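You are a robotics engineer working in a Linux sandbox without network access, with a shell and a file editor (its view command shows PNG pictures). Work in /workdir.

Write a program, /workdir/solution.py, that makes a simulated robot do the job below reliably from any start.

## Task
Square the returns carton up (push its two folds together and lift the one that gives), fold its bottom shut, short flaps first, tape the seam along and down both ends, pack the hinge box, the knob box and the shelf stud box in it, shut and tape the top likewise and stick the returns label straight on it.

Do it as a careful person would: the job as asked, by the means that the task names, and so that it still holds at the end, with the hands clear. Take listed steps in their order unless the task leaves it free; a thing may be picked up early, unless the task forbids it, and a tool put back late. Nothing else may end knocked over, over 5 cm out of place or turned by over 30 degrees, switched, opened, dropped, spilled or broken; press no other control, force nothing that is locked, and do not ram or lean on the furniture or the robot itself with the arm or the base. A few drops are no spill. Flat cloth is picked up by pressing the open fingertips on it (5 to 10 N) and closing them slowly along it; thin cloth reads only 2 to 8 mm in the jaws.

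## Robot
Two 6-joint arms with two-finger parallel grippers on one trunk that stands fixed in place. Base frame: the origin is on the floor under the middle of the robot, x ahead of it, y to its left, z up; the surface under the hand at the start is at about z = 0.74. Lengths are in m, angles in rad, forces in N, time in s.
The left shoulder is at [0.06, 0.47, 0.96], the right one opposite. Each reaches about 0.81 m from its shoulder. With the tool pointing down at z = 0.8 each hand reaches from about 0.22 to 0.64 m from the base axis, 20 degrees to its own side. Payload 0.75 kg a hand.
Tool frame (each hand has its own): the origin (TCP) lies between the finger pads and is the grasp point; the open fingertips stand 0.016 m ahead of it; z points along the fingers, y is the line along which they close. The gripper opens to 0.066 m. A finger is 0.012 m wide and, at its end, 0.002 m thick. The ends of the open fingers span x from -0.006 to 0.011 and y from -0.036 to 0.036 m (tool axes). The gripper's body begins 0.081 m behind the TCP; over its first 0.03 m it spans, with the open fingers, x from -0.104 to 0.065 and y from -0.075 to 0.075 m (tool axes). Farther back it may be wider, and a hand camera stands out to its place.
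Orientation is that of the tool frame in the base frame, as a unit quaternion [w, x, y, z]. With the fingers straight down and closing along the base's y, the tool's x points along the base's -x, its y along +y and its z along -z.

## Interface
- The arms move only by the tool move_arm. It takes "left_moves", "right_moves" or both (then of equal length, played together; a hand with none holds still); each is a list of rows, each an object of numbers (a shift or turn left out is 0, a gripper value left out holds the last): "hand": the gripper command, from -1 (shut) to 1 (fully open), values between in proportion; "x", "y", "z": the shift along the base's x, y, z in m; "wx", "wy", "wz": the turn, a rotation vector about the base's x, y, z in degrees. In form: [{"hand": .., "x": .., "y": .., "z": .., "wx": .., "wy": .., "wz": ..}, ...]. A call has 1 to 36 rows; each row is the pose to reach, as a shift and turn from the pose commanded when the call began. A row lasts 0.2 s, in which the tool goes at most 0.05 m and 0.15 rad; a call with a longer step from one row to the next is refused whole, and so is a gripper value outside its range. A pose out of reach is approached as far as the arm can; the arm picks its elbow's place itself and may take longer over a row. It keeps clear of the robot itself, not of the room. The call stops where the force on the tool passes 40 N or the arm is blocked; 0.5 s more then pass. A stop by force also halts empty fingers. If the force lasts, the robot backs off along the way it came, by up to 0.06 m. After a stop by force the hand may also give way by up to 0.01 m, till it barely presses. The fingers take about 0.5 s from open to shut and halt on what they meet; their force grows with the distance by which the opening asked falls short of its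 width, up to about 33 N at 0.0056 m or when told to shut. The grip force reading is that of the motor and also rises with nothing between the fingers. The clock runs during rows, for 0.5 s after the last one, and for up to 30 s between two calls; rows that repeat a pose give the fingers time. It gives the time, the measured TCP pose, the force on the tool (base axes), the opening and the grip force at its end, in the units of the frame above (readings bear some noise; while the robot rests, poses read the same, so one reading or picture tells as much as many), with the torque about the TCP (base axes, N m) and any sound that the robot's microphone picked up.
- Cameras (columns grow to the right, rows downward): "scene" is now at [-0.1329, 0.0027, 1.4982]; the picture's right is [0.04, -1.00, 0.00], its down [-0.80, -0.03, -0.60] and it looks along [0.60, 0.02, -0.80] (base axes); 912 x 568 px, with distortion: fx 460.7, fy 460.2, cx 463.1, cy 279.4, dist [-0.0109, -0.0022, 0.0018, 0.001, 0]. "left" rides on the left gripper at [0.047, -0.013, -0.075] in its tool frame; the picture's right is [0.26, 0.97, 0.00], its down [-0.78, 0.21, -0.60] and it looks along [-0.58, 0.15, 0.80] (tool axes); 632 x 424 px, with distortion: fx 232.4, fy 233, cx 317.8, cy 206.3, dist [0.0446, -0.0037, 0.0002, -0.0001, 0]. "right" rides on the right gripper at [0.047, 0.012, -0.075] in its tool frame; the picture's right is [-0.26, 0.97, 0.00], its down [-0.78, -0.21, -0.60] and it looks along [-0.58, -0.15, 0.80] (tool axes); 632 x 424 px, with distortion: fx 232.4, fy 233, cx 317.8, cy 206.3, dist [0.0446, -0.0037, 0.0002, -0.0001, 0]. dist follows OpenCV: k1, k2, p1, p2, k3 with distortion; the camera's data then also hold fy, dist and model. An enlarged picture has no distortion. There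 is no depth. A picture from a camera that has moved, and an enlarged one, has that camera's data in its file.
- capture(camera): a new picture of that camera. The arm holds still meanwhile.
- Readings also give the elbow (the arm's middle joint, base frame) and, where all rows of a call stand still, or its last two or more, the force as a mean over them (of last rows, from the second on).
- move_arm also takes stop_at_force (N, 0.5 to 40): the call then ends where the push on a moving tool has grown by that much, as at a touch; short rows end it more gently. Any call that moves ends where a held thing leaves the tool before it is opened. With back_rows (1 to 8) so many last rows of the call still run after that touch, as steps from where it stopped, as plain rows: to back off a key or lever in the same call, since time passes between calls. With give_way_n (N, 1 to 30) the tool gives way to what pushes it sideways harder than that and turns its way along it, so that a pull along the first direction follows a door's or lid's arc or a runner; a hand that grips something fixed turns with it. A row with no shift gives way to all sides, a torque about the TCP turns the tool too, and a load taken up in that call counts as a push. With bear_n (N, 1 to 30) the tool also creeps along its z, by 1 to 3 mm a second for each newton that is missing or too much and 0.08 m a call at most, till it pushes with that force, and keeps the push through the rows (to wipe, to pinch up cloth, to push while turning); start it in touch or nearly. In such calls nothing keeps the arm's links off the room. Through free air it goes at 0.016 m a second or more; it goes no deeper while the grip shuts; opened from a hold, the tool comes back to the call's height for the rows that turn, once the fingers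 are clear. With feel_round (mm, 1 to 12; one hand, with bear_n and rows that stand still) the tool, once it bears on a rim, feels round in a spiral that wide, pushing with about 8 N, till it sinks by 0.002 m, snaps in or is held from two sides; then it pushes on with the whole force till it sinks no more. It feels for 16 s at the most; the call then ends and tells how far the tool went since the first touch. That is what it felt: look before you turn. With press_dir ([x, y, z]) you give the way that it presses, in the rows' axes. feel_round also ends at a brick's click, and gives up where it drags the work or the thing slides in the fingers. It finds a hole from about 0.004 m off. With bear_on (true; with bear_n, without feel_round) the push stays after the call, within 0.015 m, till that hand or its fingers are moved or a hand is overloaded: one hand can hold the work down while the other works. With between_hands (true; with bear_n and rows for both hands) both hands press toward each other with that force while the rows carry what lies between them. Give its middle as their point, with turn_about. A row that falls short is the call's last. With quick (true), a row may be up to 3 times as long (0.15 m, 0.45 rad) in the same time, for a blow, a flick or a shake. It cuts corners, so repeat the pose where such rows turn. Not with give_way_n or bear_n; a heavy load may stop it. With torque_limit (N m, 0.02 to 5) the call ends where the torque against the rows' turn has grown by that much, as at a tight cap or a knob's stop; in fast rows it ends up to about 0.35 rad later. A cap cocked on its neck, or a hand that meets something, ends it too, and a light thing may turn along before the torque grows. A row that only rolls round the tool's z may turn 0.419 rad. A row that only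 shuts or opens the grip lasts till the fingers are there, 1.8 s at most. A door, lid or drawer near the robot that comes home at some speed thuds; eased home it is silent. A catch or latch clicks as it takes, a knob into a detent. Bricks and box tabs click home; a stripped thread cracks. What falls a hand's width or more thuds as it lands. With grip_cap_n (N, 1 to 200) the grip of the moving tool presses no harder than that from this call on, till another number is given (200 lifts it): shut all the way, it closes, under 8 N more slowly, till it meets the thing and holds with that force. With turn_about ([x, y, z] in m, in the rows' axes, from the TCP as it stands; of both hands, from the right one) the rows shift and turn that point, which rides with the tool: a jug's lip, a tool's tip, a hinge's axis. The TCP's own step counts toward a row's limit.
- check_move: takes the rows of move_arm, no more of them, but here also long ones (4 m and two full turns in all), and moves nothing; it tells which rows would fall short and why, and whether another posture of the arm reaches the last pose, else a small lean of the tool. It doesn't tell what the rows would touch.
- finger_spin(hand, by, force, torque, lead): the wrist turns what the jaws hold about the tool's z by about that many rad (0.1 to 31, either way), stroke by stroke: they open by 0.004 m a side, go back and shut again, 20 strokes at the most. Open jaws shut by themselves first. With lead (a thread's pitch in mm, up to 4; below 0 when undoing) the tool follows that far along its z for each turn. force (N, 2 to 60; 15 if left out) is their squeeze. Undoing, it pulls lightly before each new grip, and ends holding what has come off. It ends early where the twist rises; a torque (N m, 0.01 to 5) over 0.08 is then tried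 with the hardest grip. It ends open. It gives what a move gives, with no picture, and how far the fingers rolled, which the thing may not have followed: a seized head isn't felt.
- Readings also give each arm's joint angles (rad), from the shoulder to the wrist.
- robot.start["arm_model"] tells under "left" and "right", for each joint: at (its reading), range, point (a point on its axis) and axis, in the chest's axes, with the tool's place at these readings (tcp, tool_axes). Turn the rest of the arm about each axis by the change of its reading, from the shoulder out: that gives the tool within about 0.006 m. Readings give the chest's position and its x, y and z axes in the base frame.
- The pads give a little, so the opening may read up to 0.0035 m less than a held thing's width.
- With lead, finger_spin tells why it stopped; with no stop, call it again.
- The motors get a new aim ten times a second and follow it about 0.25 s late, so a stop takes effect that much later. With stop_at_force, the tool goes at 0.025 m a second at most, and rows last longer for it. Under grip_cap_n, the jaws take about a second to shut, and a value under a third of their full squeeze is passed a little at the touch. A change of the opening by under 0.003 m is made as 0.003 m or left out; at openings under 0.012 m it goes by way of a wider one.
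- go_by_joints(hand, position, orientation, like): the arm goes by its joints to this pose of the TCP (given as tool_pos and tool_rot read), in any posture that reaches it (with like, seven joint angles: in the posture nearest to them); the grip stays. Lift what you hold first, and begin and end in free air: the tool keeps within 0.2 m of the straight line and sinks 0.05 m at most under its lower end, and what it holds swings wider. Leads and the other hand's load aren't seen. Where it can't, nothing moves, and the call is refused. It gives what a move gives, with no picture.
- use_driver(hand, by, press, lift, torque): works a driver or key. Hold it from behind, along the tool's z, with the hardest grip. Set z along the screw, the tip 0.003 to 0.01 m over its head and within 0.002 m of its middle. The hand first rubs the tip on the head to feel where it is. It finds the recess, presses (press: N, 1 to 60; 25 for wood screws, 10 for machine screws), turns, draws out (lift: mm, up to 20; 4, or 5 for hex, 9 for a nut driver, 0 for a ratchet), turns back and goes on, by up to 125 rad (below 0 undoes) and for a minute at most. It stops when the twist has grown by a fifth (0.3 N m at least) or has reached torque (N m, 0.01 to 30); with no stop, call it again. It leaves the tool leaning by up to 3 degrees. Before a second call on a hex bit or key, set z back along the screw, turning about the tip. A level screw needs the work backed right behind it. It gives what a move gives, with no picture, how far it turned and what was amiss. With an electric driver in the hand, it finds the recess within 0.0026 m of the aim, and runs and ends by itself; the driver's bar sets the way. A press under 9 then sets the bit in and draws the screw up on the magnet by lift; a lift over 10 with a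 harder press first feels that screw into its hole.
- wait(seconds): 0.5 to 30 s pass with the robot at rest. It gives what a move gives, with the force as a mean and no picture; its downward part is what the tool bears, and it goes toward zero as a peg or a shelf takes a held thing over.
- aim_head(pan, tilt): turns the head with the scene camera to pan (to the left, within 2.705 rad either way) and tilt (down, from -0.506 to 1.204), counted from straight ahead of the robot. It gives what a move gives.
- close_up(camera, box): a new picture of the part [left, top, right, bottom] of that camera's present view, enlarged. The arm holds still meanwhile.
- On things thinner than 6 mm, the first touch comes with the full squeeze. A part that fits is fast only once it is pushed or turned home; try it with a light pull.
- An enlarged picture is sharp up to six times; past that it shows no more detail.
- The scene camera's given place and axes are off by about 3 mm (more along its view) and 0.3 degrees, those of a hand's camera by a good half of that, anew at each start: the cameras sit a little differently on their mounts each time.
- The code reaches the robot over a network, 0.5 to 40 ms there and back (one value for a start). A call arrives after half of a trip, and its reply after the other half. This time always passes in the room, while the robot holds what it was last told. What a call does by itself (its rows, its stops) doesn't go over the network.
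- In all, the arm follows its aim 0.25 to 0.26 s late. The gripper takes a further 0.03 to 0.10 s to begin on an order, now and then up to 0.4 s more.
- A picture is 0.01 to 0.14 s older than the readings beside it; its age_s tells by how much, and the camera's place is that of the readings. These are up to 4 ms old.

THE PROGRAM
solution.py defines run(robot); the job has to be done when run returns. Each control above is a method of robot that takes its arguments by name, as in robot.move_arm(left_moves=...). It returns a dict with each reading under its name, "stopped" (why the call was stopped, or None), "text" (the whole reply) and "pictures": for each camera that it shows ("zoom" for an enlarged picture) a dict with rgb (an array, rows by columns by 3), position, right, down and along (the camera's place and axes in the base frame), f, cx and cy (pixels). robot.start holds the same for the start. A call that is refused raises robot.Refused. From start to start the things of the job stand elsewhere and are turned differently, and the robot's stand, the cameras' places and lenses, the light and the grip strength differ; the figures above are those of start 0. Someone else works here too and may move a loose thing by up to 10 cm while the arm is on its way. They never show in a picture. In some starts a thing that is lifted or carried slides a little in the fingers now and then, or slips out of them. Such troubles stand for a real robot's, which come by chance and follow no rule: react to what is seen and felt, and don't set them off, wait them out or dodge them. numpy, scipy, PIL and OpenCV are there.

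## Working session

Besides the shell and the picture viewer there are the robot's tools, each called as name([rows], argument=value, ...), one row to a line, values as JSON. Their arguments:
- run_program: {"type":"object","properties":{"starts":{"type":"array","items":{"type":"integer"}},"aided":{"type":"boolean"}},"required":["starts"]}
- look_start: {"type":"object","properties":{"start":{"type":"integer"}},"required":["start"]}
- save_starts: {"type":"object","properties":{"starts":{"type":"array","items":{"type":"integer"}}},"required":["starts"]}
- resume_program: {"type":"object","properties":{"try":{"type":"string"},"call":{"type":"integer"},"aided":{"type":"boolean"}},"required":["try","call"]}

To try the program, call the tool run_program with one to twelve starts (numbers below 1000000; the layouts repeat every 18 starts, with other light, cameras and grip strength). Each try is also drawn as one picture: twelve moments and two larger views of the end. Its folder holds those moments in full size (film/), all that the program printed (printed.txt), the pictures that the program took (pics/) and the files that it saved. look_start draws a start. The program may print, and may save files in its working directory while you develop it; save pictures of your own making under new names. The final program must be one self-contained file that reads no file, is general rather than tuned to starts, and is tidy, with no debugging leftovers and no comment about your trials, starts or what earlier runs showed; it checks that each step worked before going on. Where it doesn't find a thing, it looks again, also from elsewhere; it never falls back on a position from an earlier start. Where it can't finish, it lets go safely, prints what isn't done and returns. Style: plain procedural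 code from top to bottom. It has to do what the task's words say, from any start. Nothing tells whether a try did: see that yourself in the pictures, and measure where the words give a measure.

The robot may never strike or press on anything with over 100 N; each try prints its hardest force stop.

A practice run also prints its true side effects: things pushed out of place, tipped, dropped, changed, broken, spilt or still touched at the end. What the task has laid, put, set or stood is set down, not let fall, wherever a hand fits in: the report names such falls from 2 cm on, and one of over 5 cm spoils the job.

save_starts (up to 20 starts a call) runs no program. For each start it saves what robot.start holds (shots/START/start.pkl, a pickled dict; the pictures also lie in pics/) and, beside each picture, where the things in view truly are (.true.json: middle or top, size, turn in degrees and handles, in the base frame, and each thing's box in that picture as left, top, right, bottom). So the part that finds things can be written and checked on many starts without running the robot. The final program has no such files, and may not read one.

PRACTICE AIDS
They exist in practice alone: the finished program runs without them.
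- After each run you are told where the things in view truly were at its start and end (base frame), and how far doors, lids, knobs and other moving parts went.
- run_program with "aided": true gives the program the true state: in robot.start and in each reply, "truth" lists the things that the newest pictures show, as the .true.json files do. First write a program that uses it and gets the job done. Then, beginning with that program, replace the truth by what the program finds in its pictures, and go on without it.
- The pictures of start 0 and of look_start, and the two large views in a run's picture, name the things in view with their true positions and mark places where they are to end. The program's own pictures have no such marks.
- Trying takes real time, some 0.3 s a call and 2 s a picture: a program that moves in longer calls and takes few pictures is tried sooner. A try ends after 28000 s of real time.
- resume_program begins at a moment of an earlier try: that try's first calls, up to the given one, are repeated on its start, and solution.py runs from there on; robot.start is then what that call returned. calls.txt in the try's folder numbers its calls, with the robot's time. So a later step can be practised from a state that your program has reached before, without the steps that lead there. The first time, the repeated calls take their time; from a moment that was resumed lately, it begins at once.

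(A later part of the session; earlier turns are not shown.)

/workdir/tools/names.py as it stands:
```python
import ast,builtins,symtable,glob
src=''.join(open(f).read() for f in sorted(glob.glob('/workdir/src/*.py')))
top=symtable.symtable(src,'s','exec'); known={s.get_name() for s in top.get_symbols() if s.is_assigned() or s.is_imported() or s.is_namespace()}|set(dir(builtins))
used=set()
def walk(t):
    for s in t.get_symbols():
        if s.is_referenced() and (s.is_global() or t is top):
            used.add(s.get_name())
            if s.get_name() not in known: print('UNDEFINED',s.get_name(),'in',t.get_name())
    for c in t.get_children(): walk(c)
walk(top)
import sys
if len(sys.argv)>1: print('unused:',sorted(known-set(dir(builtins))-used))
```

```bash
cd /workdir && ls && wc -l src/*.py && cat b.sh && python3 tools/names.py && python3 tools/names.py u
```

```text
__pycache__
b.sh
b_old.sh
dev
m.png
m2.png
o.sh
p.sh
pics
r.sh
runs
s.sh
shots
solution.py
src
start0
t1.py
tools
   473 src/a_base.py
   389 src/b_vision.py
   260 src/c_poses.py
   113 src/d_places.py
   189 src/e_find.py
   147 src/f_boxes.py
   280 src/g_bottom.py
    89 src/h_tape.py
   137 src/i_tape.py
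    40 src/j_pack.py
    56 src/k_label.py
   100 src/z_run.py
  2273 total
#!/bin/bash
# b.sh [-r rundir call] 'plan code'  : dev build (src + harness);  b.sh final : the real program
cd /workdir
if [ "$1" = "final" ]; then cat src/*.py > solution.py; python3 -m py_compile solution.py && echo built final; exit; fi
python3 - "$@" <<'P'
import sys,pickle,base64,zlib,glob
a=sys.argv[1:]; B=0; ST=[]
while a and a[0]=='-r':
    st=pickle.load(open(glob.glob('runs/%s*'%a[1])[0]+'/states.pkl','rb'))[int(a[2])]; d=pickle.loads(st); r=d['reading']
    if 'drawings' not in d:
        d['drawings']=pickle.load(open('dev/drawings.pkl','rb'))[int(a[1].split('start')[1])]; st=pickle.dumps(d)
    ST.append((int(a[2]),[float(v) for v in list(r['left_tool_pos'])+list(r['right_tool_pos'])+[r['t']/1000]],base64.b64encode(zlib.compress(st)).decode())); a=a[3:]
trace='get_bearings hang_gun shift_box drag_flat push_folds stand_up make_square lay_short_flaps sink_short_flaps arrange fold_short fold_long take_gun put_gun_back tape_seam turn_over spread_flaps pack_box take_label stick_label'
src=''.join(open(f).read() for f in sorted(glob.glob('src/*.py')))
open('solution.py','w').write(src+'\n_BASE = %d; _STATE = %r; _PLAN = %r; _TRACE = %r\n'%(B,ST,a[0] if a else '',trace)+open('dev/harness.py').read())
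P
python3 -c "exec(open('solution.py').read())" && python3 tools/names.py && echo built
unused: ['run', 'to_drag']
```

```bash
cd /workdir && cat src/a_base.py
```

```text
"""Squares up, packs, tapes and labels a returns carton with two arms.

Lengths are in metres and angles in degrees, joint angles in radians. A pose is
(TCP position, tool axes as columns, gripper command or None). For the carton,
u runs along its seam and n points to the left of u. A step that cannot go on
raises RuntimeError; run() then lets go and prints what is left undone.
"""
import cv2
import numpy as np
from scipy.optimize import least_squares, minimize
from scipy.spatial.transform import Rotation

X, Y, Z = np.eye(3)
FLAT = np.array([1.0, 1.0, 0.0])
HANDS = ('left', 'right')
SIDE = {'left': 1, 'right': -1}
TABLE = 0.74

# The arm: upper arm, forearm, wrist to TCP, and the bend in the upper arm.
UPPER, FORE, TOOL, BEND = 0.3059, 0.3, 0.2, 0.1974
REACH = 0.601
TIP = np.array([0.0, 0.0, 0.016])
TIP_EDGE = np.array([0.011, 0.0, 0.016])
FINGERTIP = np.array([0.001, 0.0338, 0.015])
FINGER_END = np.array([(s * x, y, z) for s in (1, -1) for x, y, z in (
    (0.003, 0.033, 0.016), (0.003, 0.0348, 0.016), (0.0145, 0.033, -0.02), (0.0145, 0.0465, -0.02))])
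GRIPPER = np.array(
    [(x, s * y, z) for s in (1, -1) for x, y, z in (
        (0.03, 0.075, -0.081), (-0.03, 0.075, -0.081), (0.03, 0.075, -0.105), (-0.03, 0.075, -0.105),
        (0, 0.075, -0.081), (0.065, 0.025, -0.075), (-0.104, 0.022, -0.081), (-0.12, 0.022, -0.14), (-0.065, 0.022, -0.1),
        (0.04, 0.04, -0.16), (0.04, 0.04, -0.23), (-0.04, 0.04, -0.23))])
FINGERS = np.array(
    [(x, s * y, z) for s in (1, -1) for x, y, z in (
        (0.002, 0.003, 0.016), (0.002, 0.013, -0.02), (0.025, 0.018, -0.055), (-0.025, 0.018, -0.055))])

# The robot, its last readings, the commanded poses and all that has been seen.
S = {}


# ---------------------------------------------------------------- geometry

def vec(*values):
    return np.array(values, float)


def unit(v):
    return np.asarray(v, float) / np.linalg.norm(v)


def sin(degrees):
    return np.sin(np.radians(degrees))


def cos(degrees):
    return np.cos(np.radians(degrees))


def heading(degrees):
    return vec(cos(degrees), sin(degrees), 0)


def bearing(v):
    return np.degrees(np.arctan2(v[1], v[0]))


def wrap(degrees, period=360):
    return (degrees + period / 2) % period - period / 2


def turn(axis, degrees):
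    return Rotation.from_rotvec(unit(axis) * np.radians(degrees)).as_matrix()


def turn_between(a, b):
    """Rotation vector (radians) that takes axes a to axes b."""
    return Rotation.from_matrix(b @ a.T).as_rotvec()


def part_turn(a, b, share):
    return Rotation.from_rotvec(turn_between(a, b) * share).as_matrix() @ a


def at_height(p, z):
    return vec(p[0], p[1], z)


def axes(z, x):
    """Tool axes with the fingers along z and the tool's x as near to x as can be."""
    z = unit(z)
    x = unit(x - z * (x @ z))
    return np.column_stack([x, np.cross(z, x), z])


def leaning(way, lean):
    """Fingers down, tipped by lean toward the level direction way, closing across it."""
    return axes(way * sin(lean) - Z * cos(lean), -way * cos(lean) - Z * sin(lean))


def tip_at(point, R, grip=None, spot=TIP):
    """The pose that puts a spot of the tool on a point."""
    return point - R @ spot, R, grip


def shifted(pose, by):
    return pose[0] + by, pose[1], pose[2]


def gripping(pose, grip):
    return pose[0], pose[1], grip


def jaws(width):
    """Gripper command for an opening."""
    return float(np.clip(width / 0.033 - 1, -1, 1))


# ------------------------------------------------- kinematics and clearance

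def shoulder(hand):
    return vec(0.06, 0.47 * SIDE[hand], 0.96)


def joints(hand, P, R):
    """Azimuth, the slopes of upper arm and forearm and the three wrist angles; and the wrist's distance."""
    wrist = P - TOOL * R[..., 2] - shoulder(hand)
    reach = np.linalg.norm(wrist, axis=-1)
    d = np.clip(reach, 0.05, UPPER + FORE - 1e-4)
    azimuth = np.arctan2(wrist[..., 1], wrist[..., 0])
    slope = np.arctan2(np.hypot(wrist[..., 0], wrist[..., 1]), wrist[..., 2])
    upper = slope - np.arccos((UPPER ** 2 + d * d - FORE ** 2) / (2 * UPPER * d))
    fore = slope + np.arccos((FORE ** 2 + d * d - UPPER ** 2) / (2 * FORE * d))
    base = Rotation.from_euler('ZY', np.stack([azimuth, fore], -1).reshape(-1, 2)).as_matrix()
    M = np.swapaxes(base.reshape(azimuth.shape + (3, 3)), -1, -2) @ R
    return np.stack([azimuth, upper, fore, np.arctan2(M[..., 1, 2], M[..., 0, 2]),
                     np.arccos(np.clip(M[..., 2, 2], -1, 1)), np.arctan2(M[..., 2, 1], -M[..., 2, 0])], -1), reach


def tool_poses(hand, q):
    R = (Rotation.from_euler('ZY', q[:, [0, 2]]) * Rotation.from_euler('ZYZ', q[:, 3:])).as_matrix()
    out = UPPER * np.sin(q[:, 1]) + FORE * np.sin(q[:, 2])
    up = UPPER * np.cos(q[:, 1]) + FORE * np.cos(q[:, 2])
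    return shoulder(hand) + np.stack([out * np.cos(q[:, 0]), out * np.sin(q[:, 0]), up], -1) + TOOL * R[..., 2], R


def block(centre, yaw, length, width, top):
    """An obstacle that stands on the table."""
    return vec(centre[0], centre[1], yaw, length / 2, width / 2, top)


def distance(points, blocks):
    """Distance of each point from the nearest block, below zero inside."""
    nearest = np.full(points.shape[:-1], 1.0)
    for x, y, yaw, a, b, top in blocks:
        dx, dy = points[..., 0] - x, points[..., 1] - y
        gaps = np.stack([np.abs(dx * cos(yaw) + dy * sin(yaw)) - a,
                         np.abs(dy * cos(yaw) - dx * sin(yaw)) - b, points[..., 2] - top])
        nearest = np.minimum(nearest, np.sqrt((np.maximum(gaps, 0) ** 2).sum(0)) + np.minimum(gaps.max(0), 0))
    return nearest


def clearance(points, blocks, shifts):
    """Least distance of the points from the blocks, up to 0.04, for each level shift of them all."""
    least = np.full(len(shifts), 0.04)
    for one in blocks:
        low = points[points[:, 2] < one[5] + 0.04]
        if len(low) and len(shifts):
            least = np.minimum(least, distance(low + shifts[:, None], [one]).min(1))
    return least


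def obstacles(*but):
    return [b for name, blocks in S['blocks'].items() if name not in but for b in blocks]


def hand_points(poses, load=()):
    """Points on the gripper, and on what it holds, for each pose."""
    clouds = []
    for p, R, grip in poses:
        fingers = FINGERS + np.sign(FINGERS) * Y * 0.0165 * (1 + (1 if grip is None else grip))
        clouds.append(p + np.vstack([GRIPPER, fingers, np.reshape(load, (-1, 3))]) @ R.T)
    return np.array(clouds)


def ease(hand, poses, blocks=(), shifts=np.zeros((1, 3)), load=()):
    """Least margin of the poses to the arm's limits and to the blocks, for each shift of them all."""
    P = np.array([pose[0] for pose in poses]) + shifts[:, None]
    q, reach = joints(hand, P, np.array([pose[1] for pose in poses]))
    margin = np.min([REACH - reach, reach - 0.2, 0.15 * (3.0 - np.abs(q[..., 3])),
                     0.15 * (3.0 - np.abs(q[..., 5])), 0.15 * (2.17 - q[..., 4]), 0.15 * (q[..., 4] - 0.15),
                     0.15 * (1.21 + BEND - q[..., 1])], axis=(0, 2))
    hopeful = margin > -0.02
    points = hand_points(poses, load).reshape(-1, 3)
    margin[hopeful] = np.minimum(margin[hopeful], clearance(points, blocks, shifts[hopeful]))
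    return margin


def easiest(hand, ways, blocks):
    """The margin of the way, a list of poses, that suits the arm best, and its number; earlier ones go first."""
    margins = [min(ease(hand, way, blocks)[0], 0.02) for way in ways]
    return max(margins), int(np.argmax(margins))


# ------------------------------------------------------------------ motion

def require(condition, trouble):
    if not condition:
        raise RuntimeError(trouble)


def call(control, **arguments):
    robot = S['robot']
    try:
        reply = getattr(robot, control)(**arguments)
    except robot.Refused as refusal:
        raise RuntimeError('the robot refused %s: %s' % (control, refusal))
    if 'left_tool_pos' in reply:
        S['reading'] = reply
    return reply


def as_read(hand):
    w, x, y, z = S['reading'][hand + '_tool_rot']
    return vec(*S['reading'][hand + '_tool_pos']), Rotation.from_quat([x, y, z, w]).as_matrix(), None


def offset(hand, pose, sign=1):
    """Where the hand truly is when its motors read this pose; with sign -1, what they read when it is there."""
    q = joints(hand, *pose[:2])[0]
    P, R = tool_poses(hand, np.array([q, q + sign * S['joint offsets'][hand]]))
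    return pose[0] + P[1] - P[0], R[1], pose[2]


def measured(hand):
    return offset(hand, as_read(hand))


def opening(hand):
    return S['reading'][hand + '_opening']


def force(hand):
    return vec(*S['reading'][hand + '_contact_force'])


def untrimmed(hand):
    (p, R), (dp, dR) = S['command'][hand], S['trim'][hand]
    return p - dp, dR.T @ R, None


def aim(hand, by=(0, 0, 0), grip=None):
    """The pose that the hand was last sent to, shifted by some."""
    p, R, _ = offset(hand, untrimmed(hand))
    return p + by, R, grip


def lag(hand):
    """How far the working point, the TCP or the tape gun's roller, is held back from its command."""
    spot = roller_in_hand() if S['busy'][hand] == 'tape gun' else np.zeros(3)
    (p, R), (at, has, _) = S['command'][hand], as_read(hand)
    return p - at + (R - has) @ spot


def within_reach(hand, p, R):
    wrist = p - TOOL * R[:, 2] - shoulder(hand)
    return p - wrist * max(1 - (REACH - 0.004) / np.linalg.norm(wrist), 0)


def take_stock(hands, fell_short):
    """After a stop the command is the measured pose; after a row that fell short it has to be set so."""
    for hand in hands:
        S['command'][hand], S['trim'][hand] = as_read(hand)[:2], (np.zeros(3), np.eye(3))
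        if fell_short:
            try:
                call('go_by_joints', hand=hand, position=list(S['reading'][hand + '_tool_pos']),
                     orientation=list(S['reading'][hand + '_tool_rot']), like=list(S['reading'][hand + '_joint angles']))
            except RuntimeError as refusal:
                print(refusal)


def drive(ways, speed=0.2, spin=40, **options):
    """Takes the hands through poses, as their motors read them, straight and in step. False if they stopped short."""
    rows = {hand: [] for hand in ways}
    last = {hand: S['command'][hand] for hand in ways}
    for i in range(max(map(len, ways.values()))):
        goals = {}
        for hand, way in ways.items():
            p, R, grip = way[min(i, len(way) - 1)]
            R = S['trim'][hand][1] @ R
            goals[hand] = within_reach(hand, p + S['trim'][hand][0], R), R, grip
        steps = max(1, int(np.ceil(5 * max(
            max(np.linalg.norm(p - last[hand][0]) / speed,
                np.degrees(np.linalg.norm(turn_between(last[hand][1], R))) / spin)
            for hand, (p, R, _) in goals.items()) - 1e-6)))
        for hand, (p, R, grip) in goals.items():
            p0, R0 = last[hand]
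            rows[hand] += [(p0 + (p - p0) * k / steps, part_turn(R0, R, k / steps), grip) for k in range(1, steps + 1)]
            last[hand] = p, R
    for first in range(0, max(map(len, rows.values())), 36):
        arguments = {}
        for hand in ways:
            p0, R0 = S['command'][hand]
            arguments[hand + '_moves'] = [
                dict(zip(('x', 'y', 'z', 'wx', 'wy', 'wz'), np.r_[p - p0, np.degrees(turn_between(R0, R))].tolist()),
                     **({} if grip is None else {'hand': float(grip)}))
                for p, R, grip in rows[hand][first:first + 36]]
        reply = call('move_arm', **arguments, **options)
        S['stopped'] = reply['stopped']
        if reply['stopped'] or 'short by' in reply['text']:
            take_stock(HANDS if reply['stopped'] else ways, not reply['stopped'])
            return False
        for hand in ways:
            S['command'][hand] = rows[hand][first:first + 36][-1][:2]
    return True


def move(left=None, right=None, **options):
    """Takes each hand to a pose or through a list of them."""
    return drive({hand: [offset(hand, pose, -1) for pose in (way if isinstance(way, list) else [way])]
                  for hand, way in zip(HANDS, (left, right)) if way}, **options)


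def move_both(pairs, **options):
    return move([pair[0] for pair in pairs], [pair[1] for pair in pairs], **options)


def nudge(hands, by, **options):
    return move(**{hand: aim(hand, by) for hand in hands}, **options)


def grip(hands, command, squeeze=200):
    return move(**{hand: [aim(hand, grip=command)] * 5 for hand in hands}, grip_cap_n=squeeze)


def retrim(hand, dp, dR=np.eye(3)):
    """Adds to the offset that the hand's later poses get, and gives the pose to send it to anew."""
    goal = aim(hand)
    S['trim'][hand] = S['trim'][hand][0] + dp, dR @ S['trim'][hand][1]
    return goal


def settle(hands):
    """Trims the command until the soft arm reads where it was sent."""
    for _ in range(2):
        goals = {}
        for hand in hands:
            (p, R, _), (at, has, _) = aim(hand), measured(hand)
            if np.linalg.norm(p - at) > 0.003 or np.linalg.norm(turn_between(has, R)) > 0.03:
                goals[hand] = retrim(hand, np.clip(p - at, -0.035, 0.035), R @ has.T)
        if not goals:
            return
        move(**goals)


def bear_through(pairs, most):
    """Takes both hands through their poses under a load, making up for their give. False if that passes most."""
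    for pair in pairs:
        if not move_both([pair], speed=0.06) or max(np.linalg.norm(lag(hand)) for hand in HANDS) > most:
            return False
        for hand in HANDS:
            retrim(hand, 0.7 * (aim(hand)[0] - measured(hand)[0]))
    return True


def posture(hand, pose, bent_back=False):
    """Joint angles for a pose, with the wrist bent the usual way or back."""
    q = joints(hand, *pose[:2])[0]
    return np.r_[q[:3], q[3] - np.pi * np.sign(q[3]), -q[4], q[5] - np.pi * np.sign(q[5])] if bent_back else q


def swing(hand, a, b):
    """Poses, a row apart, from one posture to another with all joints turning evenly."""
    P, R = tool_poses(hand, np.linspace(a, b, 101))
    turns = Rotation.from_matrix(R[1:] @ np.swapaxes(R[:-1], 1, 2)).magnitude()
    rows = np.cumsum(np.r_[0, np.maximum(np.linalg.norm(np.diff(P, axis=0), axis=1) / 0.045, turns / 0.14)])
    shares = np.interp(np.linspace(0, rows[-1], int(rows[-1]) + 2)[1:], rows, np.linspace(0, 1, 101))
    return [(p, R, None) for p, R in zip(*tool_poses(hand, a + np.outer(shares, b - a)))]


def raised(hand, pose, by):
    """The pose lifted, and drawn in toward the shoulder as far as the reach demands."""
    wrist = pose[0] + Z * by - TOOL * pose[1][:, 2] - shoulder(hand)
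    excess = np.hypot(*wrist[:2]) - np.sqrt(max((REACH - 0.005) ** 2 - wrist[2] ** 2, 0.04))
    return shifted(pose, Z * by - unit(wrist * FLAT) * max(excess, 0)) if by else pose


def route(hand, goal):
    """A way to the goal over all obstacles: back and up as far as needed, across and down."""
    start, load, bent_back = untrimmed(hand), S['load'][hand], S['reading'][hand + '_joint angles'][5] < 0
    blocks = obstacles() + [block(X, 0, 4, 4, TABLE)]
    room = lambda clouds: distance(clouds, blocks).min(1)
    thirds = lambda rows: np.concatenate([rows[:-1] + np.diff(rows, axis=0) * k / 3 for k in (1, 2, 3)])
    lifts = ((0, 0), (0.05, 0), (0.04, 0.04), (0.1, 0), (0.1, 0.04), (0.17, 0), (0.16, 0.04), (0.25, 0))
    best = None
    for ends in sorted(((a, b) for a in lifts for b in lifts), key=np.sum):
        over = [raised(hand, shifted(pose, -back * pose[1][:, 2]), up) for pose, (up, back) in zip((start, goal), ends)]
        stations = [posture(hand, start, bent_back), posture(hand, over[0], bent_back),
                    posture(hand, over[1]), posture(hand, goal)]
        way = [start] + [pose for a, b in zip(stations, stations[1:]) if (a != b).any() for pose in swing(hand, a, b)] + [goal]
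        places = thirds(np.array([pose[0] for pose in way]))
        wanted = [room(hand_points([pose], load)) - 0.004 + 0.25 * np.linalg.norm((places - pose[0]) * FLAT, axis=1)
                  for pose in (start, goal)]
        lack = np.maximum(np.minimum(np.minimum(*wanted), 0.035) - room(thirds(hand_points(way, load))), 0)
        fault = np.linalg.norm(lack) - 3 * min(ease(hand, over)[0] + 0.02, 0)
        if best is None or fault < best[0] - 0.002:
            best = fault, way
        if fault < 0.002:
            break
    return [gripping(pose, goal[2]) for pose in best[1][1:]]


def travel(left=None, right=None, exact=True):
    """Brings the hands to poses in free air; where an arm falls short of a row, it goes on from there."""
    goals = {hand: goal for hand, goal in zip(HANDS, (left, right)) if goal}
    for _ in range(3):
        for hand in goals:
            S['trim'][hand] = Z * (GUN_SAG if S['busy'][hand] == 'tape gun' else 0), np.eye(3)
        if drive({hand: route(hand, offset(hand, goal, -1)) for hand, goal in goals.items()}, 0.24, 42):
            return settle(goals if exact else [])
        require(not S['stopped'], 'an arm was stopped on its way')
    require(all(np.linalg.norm(measured(hand)[0] - goal[0]) < 0.025 for hand, goal in goals.items()), 'an arm falls short')


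def rest_pose(hand):
    out = heading(35 * SIDE[hand])
    return at_height(shoulder(hand) + out * 0.27, 1.03), leaning(out, 0), 1


def stand_clear(hands=HANDS):
    if hands:
        travel(**{hand: rest_pose(hand) for hand in hands}, exact=False)


def press(hands, depth, most=0.08):
    """Lowers the hands from free air until each has stalled and is held back by depth. False if one meets nothing.

    An arm at rest may stick for the first 0.02 of its command, so that much is not taken for a touch.
    """
    held, step = {hand: -0.02 for hand in hands}, max(depth / 2, 0.004)
    for _ in range(int(most / step) + 1):
        steps = {hand: np.clip(depth - held[hand], 0.003, step) for hand in hands
                 if held[hand] < depth - 0.001 and force(hand)[2] < 22}
        if not steps:
            return True
        before = {hand: lag(hand)[2] for hand in steps}
        if not move(**{hand: aim(hand, -Z * steps[hand]) for hand in steps}, speed=0.05):
            break
        for hand in steps:
            grown = before[hand] - lag(hand)[2]
            held[hand] = held[hand] + grown if grown > steps[hand] * 0.45 or held[hand] > 0.006 else 0
    return False


def pinch_between(way, depth):
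    """Brings the hands together, the right one along way, until what is between them holds them back by depth."""
    held = 0
    for _ in range(8):
        before = (lag('right') - lag('left')) @ way
        move(aim('left', -way * 0.003), aim('right', way * 0.003), speed=0.05)
        grown = (lag('right') - lag('left')) @ way - before
        held = held + grown if grown > 0.0036 or held > 0.005 else 0
        if held > depth:
            return


def start_up(robot):
    S.update(robot=robot, reading=robot.start, load={hand: () for hand in HANDS},
             busy={hand: None for hand in HANDS})
    S['gun in hand'], S['gun astray'], S['flaps'] = GUN_AS_TAKEN, False, (0, 0)
    S['eye offsets'], S['joint offsets'] = np.zeros(6), {hand: np.zeros(6) for hand in HANDS}
    S['command'] = {hand: as_read(hand)[:2] for hand in HANDS}
    S['trim'] = {hand: (np.zeros(3), np.eye(3)) for hand in HANDS}
    S['blocks'] = {'robot': [block((-0.1, 0), 0, 0.57, 1.4, 0.83)]
                   + [block(shoulder(hand), 0, 0.14, 0.14, 1.0) for hand in HANDS]}
```

```bash
cd /workdir && cat src/e_find.py src/z_run.py
```

```text
# ---------------------------------------------------------- keeping track

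def face(pan, tilt=0.9):
    if S.get('gaze') != (pan, tilt):
        call('aim_head', pan=pan, tilt=tilt)
        S['gaze'] = pan, tilt
    return look()


def search(what, finder):
    """Looks for a thing from the head; if need be with the empty hands out of the way and from other angles."""
    found = finder(face(-0.1))
    if found:
        return found
    stand_clear([hand for hand in HANDS if not S['busy'][hand]])
    for gaze in ((-0.1, 0.95), (-0.5, 0.9), (0.3, 0.9), (-0.1, 0.7)):
        found = finder(face(*gaze))
        if found:
            face(-0.1)
            return found
    raise RuntimeError('I cannot find ' + what)


def see(what, finder, place):
    """Finds a thing in an enlarged view of where it was, else by a search."""
    if what in S:
        found = finder(look_close(place(S[what]), 0.3))
        if found and np.linalg.norm(place(found) - place(S[what])) < 0.06:
            S[what] = found
            return found
    found = search('the ' + what, finder)
    S[what] = finder(look_close(place(found), 0.3)) or found
    return S[what]


def box_block(name, centre, yaw):
    return block(centre, yaw, *BOXES[name][1:3], TABLE + BOXES[name][3])


def see_box(name):
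    """Finds a box from the head or, where something hides it, with the left hand's camera."""
    try:
        see(name, lambda picture: find_box(picture, name), lambda found: found[0])
    except RuntimeError:
        S[name] = peer_for_box(name)
    S['blocks'][name] = [box_block(name, *S[name])]
    return S[name]


def peer_for_box(name):
    last = [S[name][0]] if name in S else []
    for spot in last + [vec(x, y, 0) for y in (0.3, 0.1, -0.1) for x in (0.3, 0.5)]:
        way = unit((spot - shoulder('left')) * FLAT)
        pose = raised('left', tip_at(at_height(spot, 0.96) - way * 0.06, leaning(way, 10), 1), 0.01)
        if ease('left', [pose], obstacles())[0] > 0:
            travel(left=pose, exact=False)
            found = find_box(look('left'), name)
            if found:
                return found
    raise RuntimeError('I cannot find the ' + name)


def see_label():
    centre, yaw = see('label', find_label, lambda found: found[0])
    S['blocks']['feeder'] = [block(centre + heading(yaw) * 0.026, yaw, 0.12, 0.118, LABEL_HEIGHT),
                             block(centre, yaw, LABEL_LONG, LABEL_WIDE, LABEL_HEIGHT)]
    return centre, yaw


def see_gun():
    found = see('tape gun', find_gun, lambda found: lying_gun(*found)[0])
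    middle, R = lying_gun(*found)
    S['blocks']['gun'] = [block(middle + R @ spot, found[2], length, width, TABLE + 0.058) for spot, length, width in (
        (ROLL, 0.1, 0.1), (vec(-0.09, -0.0175, 0), 0.13, 0.024), (vec(0.11, -0.035, 0), 0.09, 0.06))]
    return found


def note_carton(O, yaw, shape):
    """Notes where the carton is; shape holds the corners of its panels for a carton over the origin along x."""
    size = np.ptp(shape, axis=(0, 1))
    S['carton'], S['carton shape'] = (O, yaw), shape
    S['blocks']['carton'] = [block(O, yaw, size[0], size[1], shape[..., 2].max() + 0.004)]


def see_carton(parts, z, rest=(), steps=(), stiffness=0.0):
    """Finds the carton by a model of it; gives the model's values after x, y and yaw."""
    O, yaw = S['carton']

    def finder(picture):
        values, match = find_carton(picture, parts, (O[0], O[1], yaw, *rest), (0.01, 0.01, 4, *steps), stiffness)
        return match > 0.82 and list(values)

    x, y, yaw, *rest = finder(look_close(at_height(O, z + 0.03), 0.46)) or search('the carton', finder)
    note_carton(vec(x, y, z), yaw, parts(0, 0, 0, *rest))
    return rest


def approach(left=None, right=None):
    """Brings the hands up to the carton as it was last seen, and makes sure that it has not been moved meanwhile."""
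    travel(left, right)
    (O, yaw), shape = S['carton'], S['carton shape']
    (x, y, now), match = find_carton(look_close(O + Z * 0.03, 0.46), lambda x, y, yaw: shape @ turn(Z, yaw).T + (x, y, 0),
                                     (O[0], O[1], yaw), (0.01, 0.01, 4))
    if match > 0.82 and (np.hypot(x - O[0], y - O[1]) > 0.016 or abs(now - yaw) > 8):
        note_carton(vec(x, y, O[2]), now, shape)
        raise RuntimeError('the carton has been moved')


def see_flat():
    see_carton(lambda x, y, yaw: lying_panels(x, y, yaw, 2), TABLE)
    return S['carton']


def see_tube(skew):
    """Finds the carton on its feet with all flaps open; gives the angle between its walls and its short flaps' bends."""
    skew, *flaps = see_carton(lambda *values: standing_panels(BOTTOM_UP, *values), BOTTOM_UP, (skew, 0, 0, 0, 0),
                              (8, 10, 10, 10, 10), vec(0, 0, 0, 0, 1, 1, 1, 1) * 0.001)
    return skew, flaps[2:]


def see_standing():
    """Finds the squared carton, whose upper flaps stand about as noted (long ones, short ones)."""
    z, (long, short) = S['carton'][0][2], S['flaps']
    if min(long, short) >= 90:
        see_carton(lambda x, y, yaw: standing_panels(z, x, y, yaw, 90, 90, 90, 90, 90), z)
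    else:
        see_carton(lambda x, y, yaw, *flaps: standing_panels(z, x, y, yaw, 90, *flaps), z, (long, long, short, short),
                   (10, 10, 10, 10), vec(0, 0, 0, 1, 1, 1, 1) * 0.001)
    return S['carton']


def survey():
    stand_clear()
    S['near edge'], S['left edge'], S['blocks']['leaflet'], S['drawings'] = search('the table', find_table)
    see_label()
    see_gun()
    for name in BOXES:
        see_box(name)
    card = search('the carton', lambda picture: patches(morph(picture['card'], cv2.MORPH_OPEN, 3), 1))[0]
    S['carton'] = on_level(S['scene view'], middle_of(card), TABLE), -90
    see_flat()
    see_flat()


def adopt(offsets):
    S['eye offsets'] = offsets[:6]
    for hand, (azimuth, upper, elbow, *wrist) in zip(HANDS, offsets[6:].reshape(2, 6)):
        S['joint offsets'][hand] = vec(azimuth, upper, upper + elbow, *wrist)


def calibrate():
    """Shows the fingertips to the head in many poses, and finds from that how its camera and the joints are off."""
    adopt(np.zeros(18))
    sightings = []
    for stance in ((0.38, 0.4, -70, 10, 0), (0.36, 0.34, 30, 10, 0), (0.36, 0.36, -120, 35, 0), (0.46, 0.3, -130, 20, -60),
                   (0.46, 0.16, -100, 35, 0), (0.42, 0.1, -120, 40, -45), (0.42, 0.1, -90, 60, 0), (0.36, 0.1, -90, 65, 80),
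                   (0.4, 0.1, -60, 45, 45), (0.36, 0.1, -90, 15, 0)):
        poses = {hand: showing(hand, *stance) for hand in HANDS if ease(hand, [showing(hand, *stance)], obstacles())[0] > 0.01}
        if poses:
            travel(**poses, exact=False)
        for hand in poses:
            picture = look_close(as_read(hand)[0], 0.2)
            for side in (1, -1):
                pixel = find_fingertip(picture, as_read(hand), side)
                if pixel is not None:
                    camera = {key: picture[key] for key in ('position', 'right', 'down', 'along', 'f', 'cx', 'cy')}
                    sightings.append((hand, as_read(hand), side, camera, pixel))
    require(min(sum(seen[0] == hand for seen in sightings) for hand in HANDS) > 4, 'I cannot see my fingertips')
    usual = np.r_[0.003, 0.003, 0.007, np.radians([0.3, 0.3, 0.3] + [0.4, 0.4, 0.4, 2, 2, 3] * 2)]

    def misfit(shares):
        adopt(shares * usual)
        misses = []
        for hand, pose, side, camera, pixel in sightings:
            p, R, _ = offset(hand, pose)
            miss = (project(true_view(camera, 'scene'), p + R @ (FINGERTIP * (1, side, 1))) - pixel) / camera['f'] / 0.002
            misses.append(miss / np.sqrt(1 + np.linalg.norm(miss) / 2))
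        return np.concatenate(misses + [shares])

    adopt(least_squares(misfit, np.zeros(18), max_nfev=15).x * usual)


def get_bearings():
    persist(survey)
    persist(calibrate)
    persist(survey)
    plan_work()


# ------------------------------------------------------------------ the job

def back_out(hand):
    """Lifts the hand a little; near the carton, so far that it and its load are clear of any flap."""
    points = hand_points([aim(hand)], S['load'][hand])[0]
    near = points[distance(points * FLAT, S['blocks'].get('carton', [])) < 0.03, 2]
    rise = max(S['carton'][0][2] + 0.135 - near.min(), 0.05) if len(near) else 0.05
    move(**{hand: raised(hand, aim(hand), rise)}, speed=0.12)


def let_go(hands=HANDS):
    """Lays down what the hands still hold, opens them and brings them to rest."""
    call('wait', seconds=1.5)
    for hand in hands:
        held = S['busy'][hand]
        if held == 'tape gun' and opening(hand) > 0.01 or held in BOXES and opening(hand) > 0.022:
            back_out(hand)
            try:
                put_gun_back() if held == 'tape gun' else put_box_back(hand)
                continue
            except RuntimeError:
                if S['busy'][hand] and opening(hand) > 0.01:
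                    take_stock([hand], True)
                    press([hand], 0.006, 0.3)
        S['busy'][hand], S['load'][hand] = None, ()
        if held != 'seam':
            grip([hand], max(jaws(opening(hand) + 0.02), 0))
    for hand in hands:
        back_out(hand)
    stand_clear(hands)


def persist(action, *arguments, hands=HANDS):
    """Runs an action that starts from what it sees; after trouble, lets go and runs it anew, three times in all."""
    for _ in range(2):
        try:
            return action(*arguments)
        except RuntimeError as trouble:
            print('Trying again, because', trouble)
            let_go(hands)
    return action(*arguments)


def square_up():
    persist(push_folds)
    persist(stand_up)
    persist(make_square)


def shut_bottom():
    if S['flaps'][1] < 70:
        lay_short_flaps()
    if S['flaps'][1] < 90:
        arrange(to_fold_short, [-90])
        sink_short_flaps()
    arrange(to_shut(BOTTOM_UP), SEAM_YAWS)
    fold_long()


def pack():
    persist(turn_over)
    persist(spread_flaps)
    for name, along, above in PACKING:
        persist(pack_box, name, along, above)


def shut_top():
    if S['flaps'][1] < 90:
        if S['flaps'][0] > -30:
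            spread_flaps()
        fold_short()
    fold_long()


def label():
    arrange(to_label, SEAM_YAWS)
    S['label depth'] = 0
    persist(take_label)
    stick_label()


def run(robot):
    start_up(robot)
    steps = [('finding the things', get_bearings), ('clearing the table', clear_boxes),
             ('squaring the carton up', square_up), ('folding its bottom shut', lambda: persist(shut_bottom)),
             ('taping its bottom', tape_seam), ('packing the boxes', pack),
             ('folding its top shut', lambda: persist(shut_top)), ('taping its top', tape_seam), ('labelling it', label)]
    try:
        while steps:
            steps[0][1]()
            del steps[0]
        print('The carton is packed, taped and labelled.')
    except RuntimeError as trouble:
        print('Stopped, because %s. Not done: %s.' % (trouble, ', '.join(what for what, _ in steps)))
        try:
            let_go()
        except RuntimeError as trouble:
            print('The hands are not at rest, because', trouble)
```

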